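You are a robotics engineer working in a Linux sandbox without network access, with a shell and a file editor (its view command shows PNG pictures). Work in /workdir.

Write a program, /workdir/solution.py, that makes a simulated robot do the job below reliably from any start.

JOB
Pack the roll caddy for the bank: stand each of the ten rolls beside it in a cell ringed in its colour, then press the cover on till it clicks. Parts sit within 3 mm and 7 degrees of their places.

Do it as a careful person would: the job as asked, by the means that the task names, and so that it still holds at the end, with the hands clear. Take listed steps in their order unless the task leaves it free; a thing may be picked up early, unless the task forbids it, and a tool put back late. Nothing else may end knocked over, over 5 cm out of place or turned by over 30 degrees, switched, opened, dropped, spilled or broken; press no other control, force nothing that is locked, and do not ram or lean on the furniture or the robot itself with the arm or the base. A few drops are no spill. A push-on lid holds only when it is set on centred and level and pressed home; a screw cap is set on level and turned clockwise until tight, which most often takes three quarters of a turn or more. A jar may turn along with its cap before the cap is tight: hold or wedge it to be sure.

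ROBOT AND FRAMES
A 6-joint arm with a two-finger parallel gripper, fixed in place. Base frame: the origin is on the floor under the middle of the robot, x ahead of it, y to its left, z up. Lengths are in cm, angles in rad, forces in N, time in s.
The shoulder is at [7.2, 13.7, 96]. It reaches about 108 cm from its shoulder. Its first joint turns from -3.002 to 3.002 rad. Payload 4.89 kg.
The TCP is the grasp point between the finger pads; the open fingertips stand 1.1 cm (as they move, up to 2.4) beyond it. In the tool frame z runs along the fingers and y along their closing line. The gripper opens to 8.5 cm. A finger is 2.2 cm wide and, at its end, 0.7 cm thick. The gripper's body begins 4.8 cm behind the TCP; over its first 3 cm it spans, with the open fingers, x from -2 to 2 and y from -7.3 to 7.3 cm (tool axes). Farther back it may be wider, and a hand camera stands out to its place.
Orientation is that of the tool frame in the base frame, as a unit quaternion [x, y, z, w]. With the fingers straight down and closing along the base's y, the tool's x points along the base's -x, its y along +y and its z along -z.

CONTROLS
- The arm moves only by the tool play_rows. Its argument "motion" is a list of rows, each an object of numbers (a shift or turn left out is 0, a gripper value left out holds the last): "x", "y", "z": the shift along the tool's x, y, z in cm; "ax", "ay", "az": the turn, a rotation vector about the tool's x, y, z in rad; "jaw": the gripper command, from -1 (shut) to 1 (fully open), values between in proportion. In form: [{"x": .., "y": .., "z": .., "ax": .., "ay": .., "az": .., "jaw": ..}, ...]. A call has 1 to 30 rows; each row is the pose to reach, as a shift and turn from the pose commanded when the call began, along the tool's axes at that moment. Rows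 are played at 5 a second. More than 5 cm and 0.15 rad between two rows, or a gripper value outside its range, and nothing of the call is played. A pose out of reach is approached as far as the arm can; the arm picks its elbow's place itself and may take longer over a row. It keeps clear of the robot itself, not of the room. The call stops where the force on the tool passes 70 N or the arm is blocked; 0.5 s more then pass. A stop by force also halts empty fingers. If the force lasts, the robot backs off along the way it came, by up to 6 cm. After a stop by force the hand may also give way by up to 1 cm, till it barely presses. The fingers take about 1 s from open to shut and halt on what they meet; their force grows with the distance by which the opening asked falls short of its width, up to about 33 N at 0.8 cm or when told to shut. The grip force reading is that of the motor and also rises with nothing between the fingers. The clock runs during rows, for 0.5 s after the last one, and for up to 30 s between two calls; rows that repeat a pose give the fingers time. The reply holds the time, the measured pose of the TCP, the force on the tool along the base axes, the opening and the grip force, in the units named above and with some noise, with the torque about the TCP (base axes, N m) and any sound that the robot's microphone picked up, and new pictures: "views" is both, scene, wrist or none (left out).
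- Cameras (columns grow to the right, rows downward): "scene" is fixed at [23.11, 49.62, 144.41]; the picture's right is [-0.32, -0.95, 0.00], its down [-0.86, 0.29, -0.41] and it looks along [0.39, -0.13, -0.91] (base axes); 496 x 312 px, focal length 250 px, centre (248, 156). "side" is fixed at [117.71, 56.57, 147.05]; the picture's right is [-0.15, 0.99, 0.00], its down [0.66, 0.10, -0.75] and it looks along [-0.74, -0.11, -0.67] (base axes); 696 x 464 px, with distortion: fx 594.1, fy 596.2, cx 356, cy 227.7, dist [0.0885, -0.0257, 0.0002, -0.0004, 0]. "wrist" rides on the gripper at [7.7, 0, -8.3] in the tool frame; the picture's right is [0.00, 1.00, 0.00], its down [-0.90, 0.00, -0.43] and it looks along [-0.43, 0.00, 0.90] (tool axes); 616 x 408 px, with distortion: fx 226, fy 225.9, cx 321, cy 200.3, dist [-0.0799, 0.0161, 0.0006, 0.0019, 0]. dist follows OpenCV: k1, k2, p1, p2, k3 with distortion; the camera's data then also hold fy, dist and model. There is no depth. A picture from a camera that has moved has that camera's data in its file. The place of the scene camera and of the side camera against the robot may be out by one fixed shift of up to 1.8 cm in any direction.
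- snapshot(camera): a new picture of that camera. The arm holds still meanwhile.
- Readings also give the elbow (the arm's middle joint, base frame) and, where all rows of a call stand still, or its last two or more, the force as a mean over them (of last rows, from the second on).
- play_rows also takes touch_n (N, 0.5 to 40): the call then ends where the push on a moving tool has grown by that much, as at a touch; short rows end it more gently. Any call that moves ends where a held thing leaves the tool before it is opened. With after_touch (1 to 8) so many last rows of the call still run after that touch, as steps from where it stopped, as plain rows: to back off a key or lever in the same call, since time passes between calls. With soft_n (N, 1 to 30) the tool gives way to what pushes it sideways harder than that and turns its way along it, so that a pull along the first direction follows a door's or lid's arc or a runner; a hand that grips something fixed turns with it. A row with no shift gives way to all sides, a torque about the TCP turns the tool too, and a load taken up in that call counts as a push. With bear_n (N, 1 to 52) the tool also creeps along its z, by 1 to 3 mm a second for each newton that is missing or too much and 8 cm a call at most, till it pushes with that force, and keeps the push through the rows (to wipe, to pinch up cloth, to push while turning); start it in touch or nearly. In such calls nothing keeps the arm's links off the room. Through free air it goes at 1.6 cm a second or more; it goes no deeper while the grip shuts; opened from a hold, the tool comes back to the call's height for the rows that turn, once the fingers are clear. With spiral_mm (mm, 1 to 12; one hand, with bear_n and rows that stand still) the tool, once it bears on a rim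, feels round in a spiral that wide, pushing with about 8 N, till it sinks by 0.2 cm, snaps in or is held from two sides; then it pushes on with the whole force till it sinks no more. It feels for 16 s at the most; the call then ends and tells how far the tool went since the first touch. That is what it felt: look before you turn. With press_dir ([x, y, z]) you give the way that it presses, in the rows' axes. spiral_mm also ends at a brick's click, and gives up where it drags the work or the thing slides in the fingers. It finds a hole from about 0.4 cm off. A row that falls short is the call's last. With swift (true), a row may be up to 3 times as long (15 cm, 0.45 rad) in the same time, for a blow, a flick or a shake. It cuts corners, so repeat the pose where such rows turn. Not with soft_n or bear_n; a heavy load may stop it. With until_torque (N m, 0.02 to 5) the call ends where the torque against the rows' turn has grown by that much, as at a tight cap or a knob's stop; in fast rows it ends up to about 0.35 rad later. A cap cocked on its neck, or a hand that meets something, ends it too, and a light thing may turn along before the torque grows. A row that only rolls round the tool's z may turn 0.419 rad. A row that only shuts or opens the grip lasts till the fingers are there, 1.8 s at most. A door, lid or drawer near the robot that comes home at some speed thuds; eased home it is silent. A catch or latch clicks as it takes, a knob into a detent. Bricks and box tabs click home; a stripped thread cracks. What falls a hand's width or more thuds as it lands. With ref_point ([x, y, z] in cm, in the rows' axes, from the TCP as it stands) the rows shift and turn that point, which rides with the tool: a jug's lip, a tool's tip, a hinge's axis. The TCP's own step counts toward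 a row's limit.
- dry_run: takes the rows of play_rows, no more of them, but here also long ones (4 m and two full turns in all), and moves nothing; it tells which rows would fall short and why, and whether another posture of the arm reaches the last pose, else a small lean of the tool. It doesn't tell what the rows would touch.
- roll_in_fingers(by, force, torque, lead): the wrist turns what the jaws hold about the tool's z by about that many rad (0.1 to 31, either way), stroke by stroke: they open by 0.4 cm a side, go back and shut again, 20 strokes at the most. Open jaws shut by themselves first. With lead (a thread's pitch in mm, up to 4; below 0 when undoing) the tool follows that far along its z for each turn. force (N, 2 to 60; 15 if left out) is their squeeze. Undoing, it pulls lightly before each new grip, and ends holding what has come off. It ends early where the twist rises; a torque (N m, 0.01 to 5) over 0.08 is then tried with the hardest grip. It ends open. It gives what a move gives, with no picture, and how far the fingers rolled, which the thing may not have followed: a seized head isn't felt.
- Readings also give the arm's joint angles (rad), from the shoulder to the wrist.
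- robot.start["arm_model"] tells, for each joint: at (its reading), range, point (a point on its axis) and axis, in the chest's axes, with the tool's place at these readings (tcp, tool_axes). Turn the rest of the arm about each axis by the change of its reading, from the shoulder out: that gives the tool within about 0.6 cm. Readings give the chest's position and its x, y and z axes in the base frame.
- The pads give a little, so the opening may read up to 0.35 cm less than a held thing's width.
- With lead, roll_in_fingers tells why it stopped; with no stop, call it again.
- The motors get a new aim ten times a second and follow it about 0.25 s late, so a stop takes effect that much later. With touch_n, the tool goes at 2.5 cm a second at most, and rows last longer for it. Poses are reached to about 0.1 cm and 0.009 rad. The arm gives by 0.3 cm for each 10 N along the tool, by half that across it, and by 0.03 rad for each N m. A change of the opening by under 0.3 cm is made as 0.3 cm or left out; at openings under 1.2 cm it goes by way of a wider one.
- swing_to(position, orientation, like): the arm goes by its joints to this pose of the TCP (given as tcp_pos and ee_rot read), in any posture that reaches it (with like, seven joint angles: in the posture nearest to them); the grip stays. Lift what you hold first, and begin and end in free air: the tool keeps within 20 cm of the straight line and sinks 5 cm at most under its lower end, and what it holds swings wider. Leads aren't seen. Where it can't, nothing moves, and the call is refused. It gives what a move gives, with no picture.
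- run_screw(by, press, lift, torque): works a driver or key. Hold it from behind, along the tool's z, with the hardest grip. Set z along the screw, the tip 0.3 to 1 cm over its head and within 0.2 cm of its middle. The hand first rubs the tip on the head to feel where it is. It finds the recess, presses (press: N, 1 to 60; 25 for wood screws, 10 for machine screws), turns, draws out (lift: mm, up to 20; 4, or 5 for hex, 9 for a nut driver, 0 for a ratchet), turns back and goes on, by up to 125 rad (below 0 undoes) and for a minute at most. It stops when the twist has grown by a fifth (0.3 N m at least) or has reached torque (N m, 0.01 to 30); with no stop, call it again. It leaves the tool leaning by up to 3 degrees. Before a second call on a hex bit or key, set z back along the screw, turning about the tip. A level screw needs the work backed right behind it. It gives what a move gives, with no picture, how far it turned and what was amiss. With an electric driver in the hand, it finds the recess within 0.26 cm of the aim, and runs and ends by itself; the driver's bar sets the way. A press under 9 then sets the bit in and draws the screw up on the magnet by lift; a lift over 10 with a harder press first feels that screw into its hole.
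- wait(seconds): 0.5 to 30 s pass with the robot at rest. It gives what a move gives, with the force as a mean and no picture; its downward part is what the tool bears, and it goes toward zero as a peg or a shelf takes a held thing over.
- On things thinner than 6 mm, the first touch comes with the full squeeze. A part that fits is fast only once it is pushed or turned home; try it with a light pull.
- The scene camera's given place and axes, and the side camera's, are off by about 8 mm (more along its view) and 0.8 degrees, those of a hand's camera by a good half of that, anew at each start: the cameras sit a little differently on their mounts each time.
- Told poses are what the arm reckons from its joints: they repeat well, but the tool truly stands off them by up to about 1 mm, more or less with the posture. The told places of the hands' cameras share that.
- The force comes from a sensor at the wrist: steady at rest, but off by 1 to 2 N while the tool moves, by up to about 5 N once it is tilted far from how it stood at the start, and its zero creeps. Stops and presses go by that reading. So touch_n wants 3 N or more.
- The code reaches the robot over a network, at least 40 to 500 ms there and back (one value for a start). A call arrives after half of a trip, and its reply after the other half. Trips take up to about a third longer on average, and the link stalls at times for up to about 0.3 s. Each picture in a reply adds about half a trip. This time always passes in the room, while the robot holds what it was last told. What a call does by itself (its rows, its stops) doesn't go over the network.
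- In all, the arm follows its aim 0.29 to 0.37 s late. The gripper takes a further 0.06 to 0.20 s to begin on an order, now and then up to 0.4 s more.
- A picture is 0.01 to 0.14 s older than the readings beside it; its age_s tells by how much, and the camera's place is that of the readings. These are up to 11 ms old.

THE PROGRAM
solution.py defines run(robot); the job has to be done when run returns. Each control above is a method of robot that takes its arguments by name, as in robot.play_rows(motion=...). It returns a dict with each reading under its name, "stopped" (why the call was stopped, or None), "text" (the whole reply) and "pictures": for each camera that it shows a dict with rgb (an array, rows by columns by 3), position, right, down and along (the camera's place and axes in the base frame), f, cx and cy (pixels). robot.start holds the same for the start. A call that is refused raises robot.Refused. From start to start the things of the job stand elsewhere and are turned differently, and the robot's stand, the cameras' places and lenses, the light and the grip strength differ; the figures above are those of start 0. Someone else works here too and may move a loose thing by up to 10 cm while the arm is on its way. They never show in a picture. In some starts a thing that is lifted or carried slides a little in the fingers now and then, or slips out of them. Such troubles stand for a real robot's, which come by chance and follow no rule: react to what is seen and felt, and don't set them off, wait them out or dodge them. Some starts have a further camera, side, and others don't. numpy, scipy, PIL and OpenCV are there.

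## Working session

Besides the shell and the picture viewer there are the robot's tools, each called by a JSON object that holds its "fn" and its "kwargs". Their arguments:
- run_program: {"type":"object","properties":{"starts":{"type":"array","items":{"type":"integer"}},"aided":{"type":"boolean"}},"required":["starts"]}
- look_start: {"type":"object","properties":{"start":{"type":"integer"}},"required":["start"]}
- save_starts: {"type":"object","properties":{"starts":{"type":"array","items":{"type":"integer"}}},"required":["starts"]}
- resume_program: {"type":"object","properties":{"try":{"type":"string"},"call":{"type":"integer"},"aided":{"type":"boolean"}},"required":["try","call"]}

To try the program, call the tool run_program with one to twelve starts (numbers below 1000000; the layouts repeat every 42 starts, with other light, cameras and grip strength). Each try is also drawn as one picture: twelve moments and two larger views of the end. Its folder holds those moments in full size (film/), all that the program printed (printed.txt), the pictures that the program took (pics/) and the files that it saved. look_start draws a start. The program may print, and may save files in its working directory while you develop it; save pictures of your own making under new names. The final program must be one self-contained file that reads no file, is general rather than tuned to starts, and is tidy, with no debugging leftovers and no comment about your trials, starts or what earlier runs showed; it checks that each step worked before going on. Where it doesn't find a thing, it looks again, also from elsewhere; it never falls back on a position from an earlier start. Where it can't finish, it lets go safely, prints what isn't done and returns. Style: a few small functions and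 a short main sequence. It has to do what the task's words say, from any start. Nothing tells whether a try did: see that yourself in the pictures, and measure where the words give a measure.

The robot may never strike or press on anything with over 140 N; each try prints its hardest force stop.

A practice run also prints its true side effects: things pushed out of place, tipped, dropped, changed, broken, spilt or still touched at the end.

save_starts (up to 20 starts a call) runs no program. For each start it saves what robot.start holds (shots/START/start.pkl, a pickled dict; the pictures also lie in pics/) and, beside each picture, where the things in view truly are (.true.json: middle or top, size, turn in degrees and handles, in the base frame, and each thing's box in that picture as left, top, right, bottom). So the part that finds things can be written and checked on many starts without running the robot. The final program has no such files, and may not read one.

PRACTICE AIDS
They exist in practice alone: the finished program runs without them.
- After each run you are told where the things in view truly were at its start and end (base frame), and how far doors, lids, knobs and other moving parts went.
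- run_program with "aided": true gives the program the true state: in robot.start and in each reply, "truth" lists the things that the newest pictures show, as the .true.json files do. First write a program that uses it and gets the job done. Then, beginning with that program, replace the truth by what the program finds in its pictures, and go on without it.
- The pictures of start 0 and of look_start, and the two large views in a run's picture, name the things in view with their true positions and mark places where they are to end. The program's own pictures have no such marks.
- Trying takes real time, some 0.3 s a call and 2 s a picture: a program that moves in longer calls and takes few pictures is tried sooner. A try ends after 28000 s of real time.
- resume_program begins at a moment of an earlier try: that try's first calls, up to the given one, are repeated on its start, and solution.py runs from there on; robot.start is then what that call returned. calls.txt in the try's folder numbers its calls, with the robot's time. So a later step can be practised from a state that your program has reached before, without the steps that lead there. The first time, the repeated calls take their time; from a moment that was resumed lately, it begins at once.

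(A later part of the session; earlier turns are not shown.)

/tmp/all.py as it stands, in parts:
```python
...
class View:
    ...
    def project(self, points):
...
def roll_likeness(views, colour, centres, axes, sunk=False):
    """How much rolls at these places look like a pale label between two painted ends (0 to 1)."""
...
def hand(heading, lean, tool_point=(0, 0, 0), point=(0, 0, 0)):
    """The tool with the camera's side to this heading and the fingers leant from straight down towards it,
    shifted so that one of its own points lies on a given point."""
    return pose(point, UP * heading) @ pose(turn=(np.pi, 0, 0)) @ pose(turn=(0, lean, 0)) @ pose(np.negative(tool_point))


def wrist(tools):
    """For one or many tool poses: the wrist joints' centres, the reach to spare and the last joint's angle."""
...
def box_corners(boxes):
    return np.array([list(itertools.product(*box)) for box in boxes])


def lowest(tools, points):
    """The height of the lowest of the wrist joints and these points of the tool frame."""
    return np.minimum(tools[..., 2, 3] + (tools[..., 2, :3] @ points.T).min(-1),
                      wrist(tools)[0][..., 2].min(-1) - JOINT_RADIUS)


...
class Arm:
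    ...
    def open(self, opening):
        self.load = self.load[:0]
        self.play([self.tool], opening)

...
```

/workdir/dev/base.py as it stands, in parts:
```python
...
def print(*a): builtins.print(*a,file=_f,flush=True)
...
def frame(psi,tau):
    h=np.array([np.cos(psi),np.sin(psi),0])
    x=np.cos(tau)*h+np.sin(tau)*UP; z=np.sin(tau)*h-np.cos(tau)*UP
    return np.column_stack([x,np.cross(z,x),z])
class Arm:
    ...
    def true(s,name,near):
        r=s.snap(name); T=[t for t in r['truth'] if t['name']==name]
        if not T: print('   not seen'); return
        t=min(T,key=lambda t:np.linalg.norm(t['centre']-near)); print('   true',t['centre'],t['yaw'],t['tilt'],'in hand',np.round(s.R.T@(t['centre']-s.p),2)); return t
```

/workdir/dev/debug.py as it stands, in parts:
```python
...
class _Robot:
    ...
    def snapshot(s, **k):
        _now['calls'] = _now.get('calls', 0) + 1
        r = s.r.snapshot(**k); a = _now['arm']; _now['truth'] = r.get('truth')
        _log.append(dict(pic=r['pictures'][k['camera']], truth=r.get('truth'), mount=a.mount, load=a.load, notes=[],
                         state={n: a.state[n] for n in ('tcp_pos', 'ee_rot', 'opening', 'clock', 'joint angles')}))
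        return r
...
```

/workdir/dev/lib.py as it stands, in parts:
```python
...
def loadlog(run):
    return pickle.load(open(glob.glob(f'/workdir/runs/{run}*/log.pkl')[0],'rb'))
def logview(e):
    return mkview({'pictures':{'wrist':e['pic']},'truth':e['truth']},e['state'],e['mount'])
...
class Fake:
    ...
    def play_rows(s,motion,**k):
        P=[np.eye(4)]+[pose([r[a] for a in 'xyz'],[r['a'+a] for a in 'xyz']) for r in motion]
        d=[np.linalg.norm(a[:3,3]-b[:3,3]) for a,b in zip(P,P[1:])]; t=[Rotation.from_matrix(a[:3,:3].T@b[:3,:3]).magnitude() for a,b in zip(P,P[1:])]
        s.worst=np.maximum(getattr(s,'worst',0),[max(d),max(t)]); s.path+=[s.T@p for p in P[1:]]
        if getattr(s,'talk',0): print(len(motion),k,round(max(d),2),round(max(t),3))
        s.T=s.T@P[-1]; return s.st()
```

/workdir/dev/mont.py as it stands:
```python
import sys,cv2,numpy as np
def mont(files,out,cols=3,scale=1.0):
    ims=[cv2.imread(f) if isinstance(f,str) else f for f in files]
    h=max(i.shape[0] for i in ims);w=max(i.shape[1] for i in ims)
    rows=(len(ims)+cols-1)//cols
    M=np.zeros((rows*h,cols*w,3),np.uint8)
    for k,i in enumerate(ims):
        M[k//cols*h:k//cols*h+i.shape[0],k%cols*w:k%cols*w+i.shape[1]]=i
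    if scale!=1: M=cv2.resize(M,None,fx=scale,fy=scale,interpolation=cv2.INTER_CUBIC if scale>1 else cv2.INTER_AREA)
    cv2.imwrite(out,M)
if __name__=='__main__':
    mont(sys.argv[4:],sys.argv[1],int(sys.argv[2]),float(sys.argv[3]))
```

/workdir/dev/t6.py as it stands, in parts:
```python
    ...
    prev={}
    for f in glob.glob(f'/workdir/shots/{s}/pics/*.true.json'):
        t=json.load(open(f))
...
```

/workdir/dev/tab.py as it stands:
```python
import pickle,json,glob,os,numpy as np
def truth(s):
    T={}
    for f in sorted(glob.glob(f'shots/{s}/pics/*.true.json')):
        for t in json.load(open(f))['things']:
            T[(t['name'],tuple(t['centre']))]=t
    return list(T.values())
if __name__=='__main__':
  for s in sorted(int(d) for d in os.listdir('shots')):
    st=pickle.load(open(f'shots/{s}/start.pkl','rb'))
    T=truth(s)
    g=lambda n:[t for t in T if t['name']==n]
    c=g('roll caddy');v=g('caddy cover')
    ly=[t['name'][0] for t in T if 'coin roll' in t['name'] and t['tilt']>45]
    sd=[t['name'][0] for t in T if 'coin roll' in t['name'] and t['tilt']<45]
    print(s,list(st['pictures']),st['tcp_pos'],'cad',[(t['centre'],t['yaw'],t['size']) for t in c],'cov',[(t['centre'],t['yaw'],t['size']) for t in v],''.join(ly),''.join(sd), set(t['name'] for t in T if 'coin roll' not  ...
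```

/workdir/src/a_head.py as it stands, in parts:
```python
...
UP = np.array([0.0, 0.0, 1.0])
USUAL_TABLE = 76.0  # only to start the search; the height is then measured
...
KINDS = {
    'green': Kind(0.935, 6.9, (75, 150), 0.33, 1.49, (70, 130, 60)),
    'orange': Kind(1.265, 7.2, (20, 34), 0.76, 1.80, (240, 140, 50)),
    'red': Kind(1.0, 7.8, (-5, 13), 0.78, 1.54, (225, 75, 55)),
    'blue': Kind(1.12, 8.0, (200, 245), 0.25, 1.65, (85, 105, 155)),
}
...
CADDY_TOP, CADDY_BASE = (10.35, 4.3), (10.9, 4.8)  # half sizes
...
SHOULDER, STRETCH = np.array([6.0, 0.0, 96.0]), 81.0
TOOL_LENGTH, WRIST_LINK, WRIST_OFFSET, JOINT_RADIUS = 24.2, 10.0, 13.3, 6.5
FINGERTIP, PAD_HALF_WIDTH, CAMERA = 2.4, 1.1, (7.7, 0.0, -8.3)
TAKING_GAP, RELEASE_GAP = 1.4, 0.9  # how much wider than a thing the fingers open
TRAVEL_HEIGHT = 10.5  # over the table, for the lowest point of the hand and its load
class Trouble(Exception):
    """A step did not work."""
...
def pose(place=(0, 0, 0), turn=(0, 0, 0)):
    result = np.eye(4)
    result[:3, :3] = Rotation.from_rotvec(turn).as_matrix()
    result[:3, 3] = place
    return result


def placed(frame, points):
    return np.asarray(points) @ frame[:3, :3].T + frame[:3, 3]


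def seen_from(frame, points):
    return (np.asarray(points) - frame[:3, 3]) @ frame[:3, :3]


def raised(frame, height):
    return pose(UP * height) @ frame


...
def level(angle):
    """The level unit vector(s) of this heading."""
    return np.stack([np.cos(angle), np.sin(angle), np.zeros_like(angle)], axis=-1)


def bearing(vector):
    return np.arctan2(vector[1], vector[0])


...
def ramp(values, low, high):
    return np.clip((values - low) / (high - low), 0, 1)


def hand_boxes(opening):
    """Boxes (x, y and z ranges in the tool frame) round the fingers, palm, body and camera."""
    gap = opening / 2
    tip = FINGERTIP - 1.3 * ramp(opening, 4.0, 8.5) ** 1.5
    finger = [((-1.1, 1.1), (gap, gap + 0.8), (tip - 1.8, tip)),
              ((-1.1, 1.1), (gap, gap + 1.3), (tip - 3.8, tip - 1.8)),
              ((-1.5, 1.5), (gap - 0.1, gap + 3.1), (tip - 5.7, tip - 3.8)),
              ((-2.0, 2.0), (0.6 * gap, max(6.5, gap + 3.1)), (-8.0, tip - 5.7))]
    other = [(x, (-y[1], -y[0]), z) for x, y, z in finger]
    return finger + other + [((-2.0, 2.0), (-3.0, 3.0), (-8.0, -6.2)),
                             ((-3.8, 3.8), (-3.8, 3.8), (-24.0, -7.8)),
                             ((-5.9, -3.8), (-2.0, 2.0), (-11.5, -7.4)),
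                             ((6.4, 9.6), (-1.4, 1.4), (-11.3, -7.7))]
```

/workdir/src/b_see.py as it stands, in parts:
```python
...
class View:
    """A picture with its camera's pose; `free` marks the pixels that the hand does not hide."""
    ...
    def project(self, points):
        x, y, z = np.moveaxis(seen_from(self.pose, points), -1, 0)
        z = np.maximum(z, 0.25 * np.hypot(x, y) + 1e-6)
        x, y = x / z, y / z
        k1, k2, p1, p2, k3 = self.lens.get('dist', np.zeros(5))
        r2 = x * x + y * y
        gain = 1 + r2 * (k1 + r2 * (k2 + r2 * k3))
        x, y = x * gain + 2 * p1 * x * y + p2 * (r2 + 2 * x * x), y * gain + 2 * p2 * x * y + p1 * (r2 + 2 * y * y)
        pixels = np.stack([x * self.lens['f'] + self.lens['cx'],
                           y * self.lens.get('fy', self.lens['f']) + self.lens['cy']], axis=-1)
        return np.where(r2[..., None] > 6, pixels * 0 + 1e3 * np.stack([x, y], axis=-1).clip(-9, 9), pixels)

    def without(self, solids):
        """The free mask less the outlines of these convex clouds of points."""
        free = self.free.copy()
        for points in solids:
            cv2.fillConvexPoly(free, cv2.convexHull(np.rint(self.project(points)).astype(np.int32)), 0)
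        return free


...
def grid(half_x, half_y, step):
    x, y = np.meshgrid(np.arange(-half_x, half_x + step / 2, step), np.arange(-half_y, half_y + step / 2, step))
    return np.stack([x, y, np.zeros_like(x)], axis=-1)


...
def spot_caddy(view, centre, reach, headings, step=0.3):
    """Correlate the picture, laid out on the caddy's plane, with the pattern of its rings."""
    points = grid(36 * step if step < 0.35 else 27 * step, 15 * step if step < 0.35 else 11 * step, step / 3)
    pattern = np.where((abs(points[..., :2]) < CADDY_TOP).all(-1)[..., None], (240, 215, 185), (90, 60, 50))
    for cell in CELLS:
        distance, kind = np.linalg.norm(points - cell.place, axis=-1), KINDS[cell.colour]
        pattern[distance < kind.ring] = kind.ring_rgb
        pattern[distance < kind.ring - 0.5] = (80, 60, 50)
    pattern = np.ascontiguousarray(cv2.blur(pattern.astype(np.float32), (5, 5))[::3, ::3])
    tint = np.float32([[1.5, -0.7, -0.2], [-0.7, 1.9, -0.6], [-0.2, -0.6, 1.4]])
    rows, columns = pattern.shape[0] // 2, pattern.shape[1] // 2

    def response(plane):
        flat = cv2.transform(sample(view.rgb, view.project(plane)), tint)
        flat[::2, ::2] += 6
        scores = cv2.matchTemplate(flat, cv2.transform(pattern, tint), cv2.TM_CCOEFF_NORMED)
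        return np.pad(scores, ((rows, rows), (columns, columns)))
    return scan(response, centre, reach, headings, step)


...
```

```bash
cd /workdir && cp -r src src_v011 && python - <<'E'
import re
def sub(f,a,b,n=1):
    s=open(f).read(); assert s.count(a)>=1,(f,a); open(f,'w').write(s.replace(a,b) if n==0 else s.replace(a,b,n))
B='src/b_see.py'
sub(B,'''        r2 = x * x + y * y
''','''        r2 = np.minimum(x * x + y * y, 1.6 * (np.hypot(*self.free.shape) / 2 / self.lens['f']) ** 2)
''')
sub(B,'''        pixels = np.stack([x * self.lens['f'] + self.lens['cx'],
                           y * self.lens.get('fy', self.lens['f']) + self.lens['cy']], axis=-1)
        return np.where(r2[..., None] > 6, pixels * 0 + 1e3 * np.stack([x, y], axis=-1).clip(-9, 9), pixels)
''','''        return np.stack([x * self.lens['f'] + self.lens['cx'],
                         y * self.lens.get('fy', self.lens['f']) + self.lens['cy']], axis=-1)
''')
sub(B,'''    points = grid(36 * step if step < 0.35 else 27 * step, 15 * step if step < 0.35 else 11 * step, step / 3)
''','''    columns, rows = (int(half / step) + 1 for half in CADDY_TOP)
    points = grid(columns * step, rows * step, step / 3)
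''')
sub(B,'''    rows, columns = pattern.shape[0] // 2, pattern.shape[1] // 2
''','')
sub(B,'''        flat[::2, ::2] += 6
''','''        flat[::2, ::2] += 6  # a faint texture, so that blank areas do not correlate
''')
E
cat > src/d_arm.py <<'E'
# ---------------------------------------------------------------- moving

def camera_heading(tool):
    """The heading of the camera's side, counted so that the last joint can turn from any one to any other."""
    heading = bearing(np.cross(UP, tool[:3, 1]))
    usual = bearing(tool[:3, 3] - SHOULDER) + np.pi - wrist(tool)[2]
    return usual + (heading - usual + np.pi) % (2 * np.pi) - np.pi


def within_reach(tool):
    while wrist(tool)[1] < -0.2:
        tool = pose(-0.3 * level(bearing(tool[:3, 3] - SHOULDER))) @ tool
    return tool


def straight(start, goal, step):
    """Poses along the straight line to the goal, ending with a pause there."""
    turn = Rotation.from_matrix(goal[:3, :3] @ start[:3, :3].T).as_rotvec()
    shift = goal[:3, 3] - start[:3, 3]
    count = int(max(np.linalg.norm(shift) / step, np.linalg.norm(turn) / 0.1)) + 1
    return [pose(start[:3, 3] + share * shift, share * turn) @ pose(-start[:3, 3]) @ start
            for share in np.arange(1, count + 1) / count] + [goal]


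class Arm:
    """The robot, with what it has learnt of the table and its camera, and the part that it holds by which grip."""

    def __init__(self, robot):
        self.robot, self.state = robot, robot.start
        self.table, self.mount = USUAL_TABLE, np.eye(4)
        self.part, self.grip, self.clicked = None, None, False

    @property
    def tool(self):
        return pose(self.state['tcp_pos'], Rotation.from_quat(self.state['ee_rot']).as_rotvec())

    @property
    def load(self):
        """The held part's points in the tool frame."""
        return seen_from(self.grip, self.part.points) if self.part else np.zeros((0, 3))

    def play(self, poses, opening=None, **options):
        """Go through these poses; tell why the arm stopped short, if it did."""
        jaw = {} if opening is None else {'jaw': min(opening / 4.25 - 1, 1)}
        for first in range(0, len(poses), 20):
            batch = poses[first:first + 20]
            steps = np.linalg.inv(self.tool) @ batch
            values = np.hstack([steps[:, :3, 3], Rotation.from_matrix(steps[:, :3, :3]).as_rotvec()])
            rows = [dict(zip(('x', 'y', 'z', 'ax', 'ay', 'az'), row), **jaw) for row in values.tolist()]
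            try:
                self.state = self.robot.play_rows(motion=rows, **options)
            except self.robot.Refused as refusal:
                raise Trouble(f'a move was refused: {refusal}') from refusal
            self.clicked |= bool(re.search(r'heard:.*(snap|click)', self.state['text']))
            self.check_load()
            if self.state['stopped']:
                return self.state['stopped']
            if np.linalg.norm(self.tool[:3, 3] - batch[-1][:3, 3]) > 1.0:
                return 'kept from its goal'
        return None

    def check_load(self):
        part = self.part
        if part and (self.state['opening'] < part.width - 0.8 or 'left the tool' in (self.state['stopped'] or '')):
            self.part = None
            raise Trouble(f'the {part.name} slipped out of the fingers')

    def above(self, tool):
        """This pose, raised as far as is needed to pass over the things on the table."""
        points = np.vstack([box_corners(hand_boxes(4.0)).reshape(-1, 3), self.load])
        return raised(tool, max(self.table + TRAVEL_HEIGHT - lowest(tool, points), 0))

    def travel(self, goal, opening=None):
        """Rise clear, then carry the wrist straight to its place over the goal."""
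        start, goal = self.above(self.tool), within_reach(self.above(goal))
        if start[2, 3] > self.tool[2, 3] + 0.5:
            self.glide(straight(self.tool, within_reach(start), 2.0))
        swing = camera_heading(goal) - camera_heading(start)
        tilt = Rotation.from_matrix((pose(turn=UP * swing) @ start)[:3, :3].T @ goal[:3, :3]).as_rotvec()
        back = np.array([0, 0, -TOOL_LENGTH])
        path = []
        for share in np.linspace(0, 1, 200):
            tool = pose(turn=UP * swing * share) @ start @ pose(turn=tilt * share)
            hub = (1 - share) * placed(start, back) + share * placed(goal, back)
            tool[:2, 3] += (hub - placed(tool, back))[:2]
            tool[2, 3] += share * (goal[2, 3] - start[2, 3])
            path.append(within_reach(self.above(tool)))
        shifts = np.linalg.norm(np.diff(np.array(path)[:, :3, 3], axis=0), axis=1)
        rows = np.cumsum(np.maximum(shifts / 3.5, (abs(swing) + np.linalg.norm(tilt)) / 200 / 0.12))
        self.glide([path[index + 1] for index in np.flatnonzero(np.diff(np.floor(rows)))] + [goal, goal], opening)

    def glide(self, poses, opening=None):
        stopped = self.play(poses, opening)
        if stopped:
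            raise Trouble('the arm was ' + stopped)

    def lower(self, goal, step=0.4):
        """Go down to the goal, or to a touch on the way; tell how far above the goal the tool ended."""
        self.play(straight(self.tool, goal, step), touch_n=4)
        return self.tool[2, 3] - goal[2, 3]

    def bear(self, force, **options):
        """Push straight down with this force."""
        self.play([self.tool] * 6, bear_n=force, press_dir=(-self.tool[2, :3]).tolist(), **options)

    def release(self):
        self.part = None
        self.play([self.tool], self.state['opening'] + RELEASE_GAP)

    def look(self):
        view = View(self.robot.snapshot(camera='wrist')['pictures']['wrist'])
        view.pose = view.told @ self.mount
        view.free = view.without(placed(self.tool, box_corners(hand_boxes(self.state['opening'])[:-1])))
        return view

    def look_at(self, point, distance, heading, slant):
        """Take a picture of the point from the side of this heading, slanted this far from straight above."""
        eye = point + distance * (np.cos(slant) * UP + np.sin(slant) * level(heading))
        self.travel(hand(heading, 0.26 - slant, CAMERA, eye), None if self.part else 8.5)
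        return self.look()
E
python - <<'E'
import sys; sys.path.insert(0,'/workdir/dev')
from lib import *
print(len(hand_boxes(4)))
E
grep -n -B2 -A8 "roll_guesses" dev/*.py | head -40; cat dev/t2.py
```

```text
12
dev/t1.py-18-    floor=grid(45,45,.3).reshape(-1,3)+centre
dev/t1.py-19-    for col in KINDS:
dev/t1.py:20:        G=[roll_guesses(V,col,floor,False),roll_guesses(V,col,floor+UP*.3,True)]
dev/t1.py-21-        F=spot_rolls(V,col,G,.15); TT=np.array([t['centre'] for t in T if t['name']==col+' coin roll'])
dev/t1.py-22-        o+=' '+col[0]+':'+','.join('%.2f%s'%(a,'' if np.linalg.norm(TT-r.pose[:3,3],axis=1).min()<.7 else '!') for a,r in F)
dev/t1.py-23-    print(s,'ncc %.2f'%sc,np.round(m[:3,3],2),np.round(c[:3,3]-C[:3,3],2),'cover %.2f %.2f'%(cs,cf.support),np.round(cf.pose[:2,3]-CV[:2,3],2),'%.1f'%dyaw(cf.pose,CV),o,np.round(np.diff([t0,t1,t2,t3,time.time()]),1))
dev/t1.py-24-pickle.dump(cal,open('/workdir/dev/cal1.pkl','wb'))
from lib import *
from tab import truth
import collections
def desc(T):
    y=T[:3,1]; h=np.cross(UP,y); return '%3.0f/%3.0f'%(np.degrees(bearing(h))%360,np.degrees(np.arctan2(T[:3,2]@h,-T[2,2])))
def load(s):
    T=truth(s); g=lambda n:[t for t in T if t['name']==n]
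    return Scene(tpose(g('roll caddy')[0]),tpose(g('caddy cover')[0]),[Roll(t['name'].split()[0],tpose(t)) for t in T if 'coin roll' in t['name']],[])
if __name__=='__main__':
  for s in map(int,sys.argv[1:]):
    sc=load(s); spots=[r.pose[:3,3] for r in sc.loose if stands(r)]; o=''; t0=time.time()
    while sc.loose:
        for r in sorted(sc.loose,key=lambda r:(not stands(r),KINDS[r.colour].length)):
            p=plan_packing(sc,r)
            if np.isfinite(p.score): break
        else:
            p,rest=plan_moving(sc,r,spots)
            if rest is None: o+=' STUCK '+''.join(r.colour[0] for r in sc.loose); break
            o+=' MOVE %s>%s %.1f'%(desc(p.thing@p.grip),desc(rest@p.grip),p.score)
            sc=sc._replace(loose=[x for x in sc.loose if x is not r]+[r._replace(pose=rest)]); continue
        q=best_frame(sc,free_seats(sc,r.colour),p.grip,2*KINDS[r.colour].radius+RELEASE_GAP,r)
        d=desc(p.thing@p.grip)
        if 'MOVE' in o: o+=' %s %s>%s %.1f'%(r.colour[0],d,desc(q.thing@q.grip),p.score)
        sc=sc._replace(loose=[x for x in sc.loose if x is not r],seated=sc.seated+[Roll(r.colour,q.thing)])
    p=plan_covering(sc); o+=' cover %s %.1f'%(desc(p.thing@p.grip),p.score) if p.thing is not None else ' NOCOVER'
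    print(s,'%.0fs'%(time.time()-t0),o,flush=True)
```

```bash
cd /workdir && cat > dev/t7.py <<'E'
from lib import *
import json
T_,F_=[],[]
for d in sorted(glob.glob(f'/workdir/runs/011*')):
    L=pickle.load(open(d+'/log.pkl','rb')); s=d.split('start')[-1]; known=[]
    for f in glob.glob(f'/workdir/shots/{s}/pics/*.true.json'):
        t=json.load(open(f)); known+=[np.array(x['centre'][:2]) for x in (t if isinstance(t,list) else t['things']) if 'coin roll' in x['name']]
    known+=[n[2][1][:2,3] for e in L for n in e['notes'] if n[0]=='take']
    for i,e in enumerate(L):
        for n in e['notes']:
            if n[0]=='caddy': C=n[1][1]
            if n[0]=='found':
                for lk,su,(c,T) in n[2]:
                    (T_ if min(np.linalg.norm(T[:2,3]-k) for k in known)<.6 else F_).append((lk,su,np.linalg.norm(T[:2,3]-C[:2,3]),list(KINDS).index(c),T[2,2]>.9,int(s),i))
T_,F_=np.array(T_),np.array(F_)
print(len(T_),len(F_),T_[:,2].max()); print(T_[np.argsort(T_[:,1])[:12]].round(2)); print(T_[np.argsort(T_[:,0])[:8]].round(2)); print(F_[np.argsort(-F_[:,1])[:15]].round(2)); G=F_[F_[:,2]<45]; print(G[np.argsort(-G[:,1])[:10]].round(2))
E
cd dev && python t7.py
```

```text
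682 1069 33.83370817190627
[[ 0.25  0.49 21.46  1.    1.   16.   28.  ]
 [ 0.38  0.57 24.41  2.    1.   16.   21.  ]
 [ 0.41  0.6  19.07  2.    1.   20.   21.  ]
 [ 0.4   0.61 23.07  2.    1.   20.   16.  ]
 [ 0.4   0.61 23.05  2.    1.   20.   26.  ]
 [ 0.16  0.61 21.77  1.    1.   16.   25.  ]
 [ 0.39  0.63 19.09  2.    1.   20.   16.  ]
 [ 0.41  0.63 19.09  2.    1.   20.   26.  ]
 [ 0.31  0.64 24.38  2.    1.   16.   11.  ]
 [ 0.34  0.64 24.39  2.    1.   16.    6.  ]
 [ 0.36  0.64 24.39  2.    1.   16.   16.  ]
 [ 0.59  0.64 17.17  2.    1.   14.   11.  ]]
[[ 0.13  0.83 22.1   2.    1.   41.   15.  ]
 [ 0.13  0.91 25.39  1.    1.   15.    6.  ]
 [ 0.14  0.96 25.41  1.    1.   15.   11.  ]
 [ 0.14  0.93 27.03  1.    1.   41.   15.  ]
 [ 0.15  0.78 22.16  2.    1.   21.   35.  ]
 [ 0.15  0.81 22.16  2.    1.   21.   30.  ]
 [ 0.15  0.82 25.41  1.    1.   15.   19.  ]
 [ 0.16  0.83 17.82  1.    1.   15.   22.  ]]
[[ 0.12  0.55 55.58  2.    0.   18.   31.  ]
 [ 0.12  0.53 55.51  1.    1.   14.    6.  ]
 [ 0.25  0.51 50.16  3.    0.   15.   22.  ]
 [ 0.18  0.5  48.39  1.    0.   18.   21.  ]
 [ 0.17  0.49 51.5   3.    0.   41.   18.  ]
 [ 0.19  0.49 45.67  1.    0.   41.   27.  ]
 [ 0.17  0.49 54.69  1.    0.   14.   15.  ]
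 [ 0.13  0.49 47.71  1.    0.   16.   28.  ]
 [ 0.18  0.49 58.92  1.    0.   14.   11.  ]
 [ 0.15  0.48 52.07  1.    0.   14.    6.  ]
 [ 0.15  0.47 50.13  1.    0.   14.   18.  ]
 [ 0.14  0.47 51.5   3.    0.   41.   22.  ]
 [ 0.36  0.47 49.46  0.    1.   18.   11.  ]
 [ 0.29  0.46 52.26  3.    0.   18.   46.  ]
 [ 0.13  0.46 59.16  1.    0.   15.   22.  ]]
[[ 0.17  0.46 44.92  1.    0.   41.   18.  ]
 [ 0.28  0.46 25.8   2.    1.   41.   22.  ]
 [ 0.15  0.45 43.91  1.    0.   18.   21.  ]
 [ 0.18  0.44 44.08  1.    0.   18.   16.  ]
 [ 0.16  0.44 27.29  2.    1.   18.    6.  ]
 [ 0.18  0.43 44.63  1.    0.   15.    6.  ]
 [ 0.2   0.43 25.76  2.    1.   41.   18.  ]
 [ 0.14  0.43 42.22  2.    0.   21.   35.  ]
 [ 0.14  0.42 42.64  1.    0.   18.    6.  ]
 [ 0.22  0.42 44.73  1.    0.   18.   11.  ]]
```

```bash
cd /workdir && python - <<'E'
s=open('src/a_head.py').read()
i=s.index('def hand_boxes')
s=s[:i]+'''def finger_boxes(opening):
    """Boxes (x, y and z ranges in the tool frame) round the fingers and the palm."""
    gap = opening / 2
    tip = FINGERTIP - 1.3 * ramp(opening, 4.0, 8.5) ** 1.5
    finger = [((-1.1, 1.1), (gap, gap + 0.8), (tip - 1.8, tip)),
              ((-1.1, 1.1), (gap, gap + 1.3), (tip - 3.8, tip - 1.8)),
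              ((-1.5, 1.5), (gap - 0.1, gap + 3.1), (tip - 5.7, tip - 3.8)),
              ((-2.0, 2.0), (0.6 * gap, max(6.5, gap + 3.1)), (-8.0, tip - 5.7))]
    other = [(x, (-y[1], -y[0]), z) for x, y, z in finger]
    return finger + other + [((-2.0, 2.0), (-3.0, 3.0), (-8.0, -6.2))]


def hand_boxes(opening):
    """The same with the gripper's body and the camera."""
    return finger_boxes(opening) + [((-3.8, 3.8), (-3.8, 3.8), (-24.0, -7.8)),
                                    ((-5.9, -3.8), (-2.0, 2.0), (-11.5, -7.4)),
                                    ((6.4, 9.6), (-1.4, 1.4), (-11.3, -7.7))]
'''
open('src/a_head.py','w').write(s)
s=open('src/d_arm.py').read().replace("hand_boxes(self.state['opening'])[:-1]","finger_boxes(self.state['opening'])"); open('src/d_arm.py','w').write(s)
E
cat > /tmp/p.py <<'E'
import sys; sys.path.insert(0,'/workdir/dev')
from lib import *
rows=[]
for run,i,col,rank in (('011_start15',6,'orange',None),('011_start21',35,'red',None),('011_start16',25,'orange',None),('011_start41',15,'red',None),('011_start20',21,'red',None)):
    L=loadlog(run); N=[n for n in L[i]['notes'] if n[0]=='found' and n[1]==col][0][2]
    lk,su,(c,T)=min([x for x in N if x[1]>.55],key=lambda x:x[0]); row=[]
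    for e in L[i-2:i+1]:
        v=logview(e); p=v.project(T[:3,3]).astype(int)
        for im in (v.rgb[...,::-1].astype(np.uint8),cv2.cvtColor((v.paint[col]*255).astype(np.uint8),cv2.COLOR_GRAY2BGR)):
            row.append(cv2.resize(cv2.getRectSubPix(np.ascontiguousarray(im),(70,70),(float(np.clip(p[0],0,615)),float(np.clip(p[1],0,407)))),None,fx=3,fy=3,interpolation=cv2.INTER_CUBIC))
        print(run,p,[round(float(roll_likeness([v],col,T[None,:3,3],T[None,:3,2])[0]),2)],end=' ')
    rows.append(np.hstack(row)); print(lk,su)
cv2.imwrite('/tmp/v.png',np.vstack(rows))
E
python /tmp/p.py
```

```text
011_start15 [617  90] [0.0] 011_start15 [436  79] [0.67] 011_start15 [256  79] [0.51] 0.1285722343155109 0.911504424778761
011_start21 [ 677 -204] [0.0] 011_start21 [429  67] [0.43] 011_start21 [321 188] [0.36] 0.14583276371633722 0.781163034102657
011_start16 [ 528 -245] [0.0] 011_start16 [332  46] [0.0] 011_start16 [244 174] [0.44] 0.16084357098816895 0.6141304347826086
011_start41 [ 633 -206] [0.0] 011_start41 [406  62] [0.34] 011_start41 [302 183] [0.34] 0.1257869909663315 0.8315217391304348
011_start20 [580 157] [0.26] 011_start20 [438 155] [0.46] 011_start20 [290 154] [0.37] 0.406497676301783 0.6587600342524316
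```

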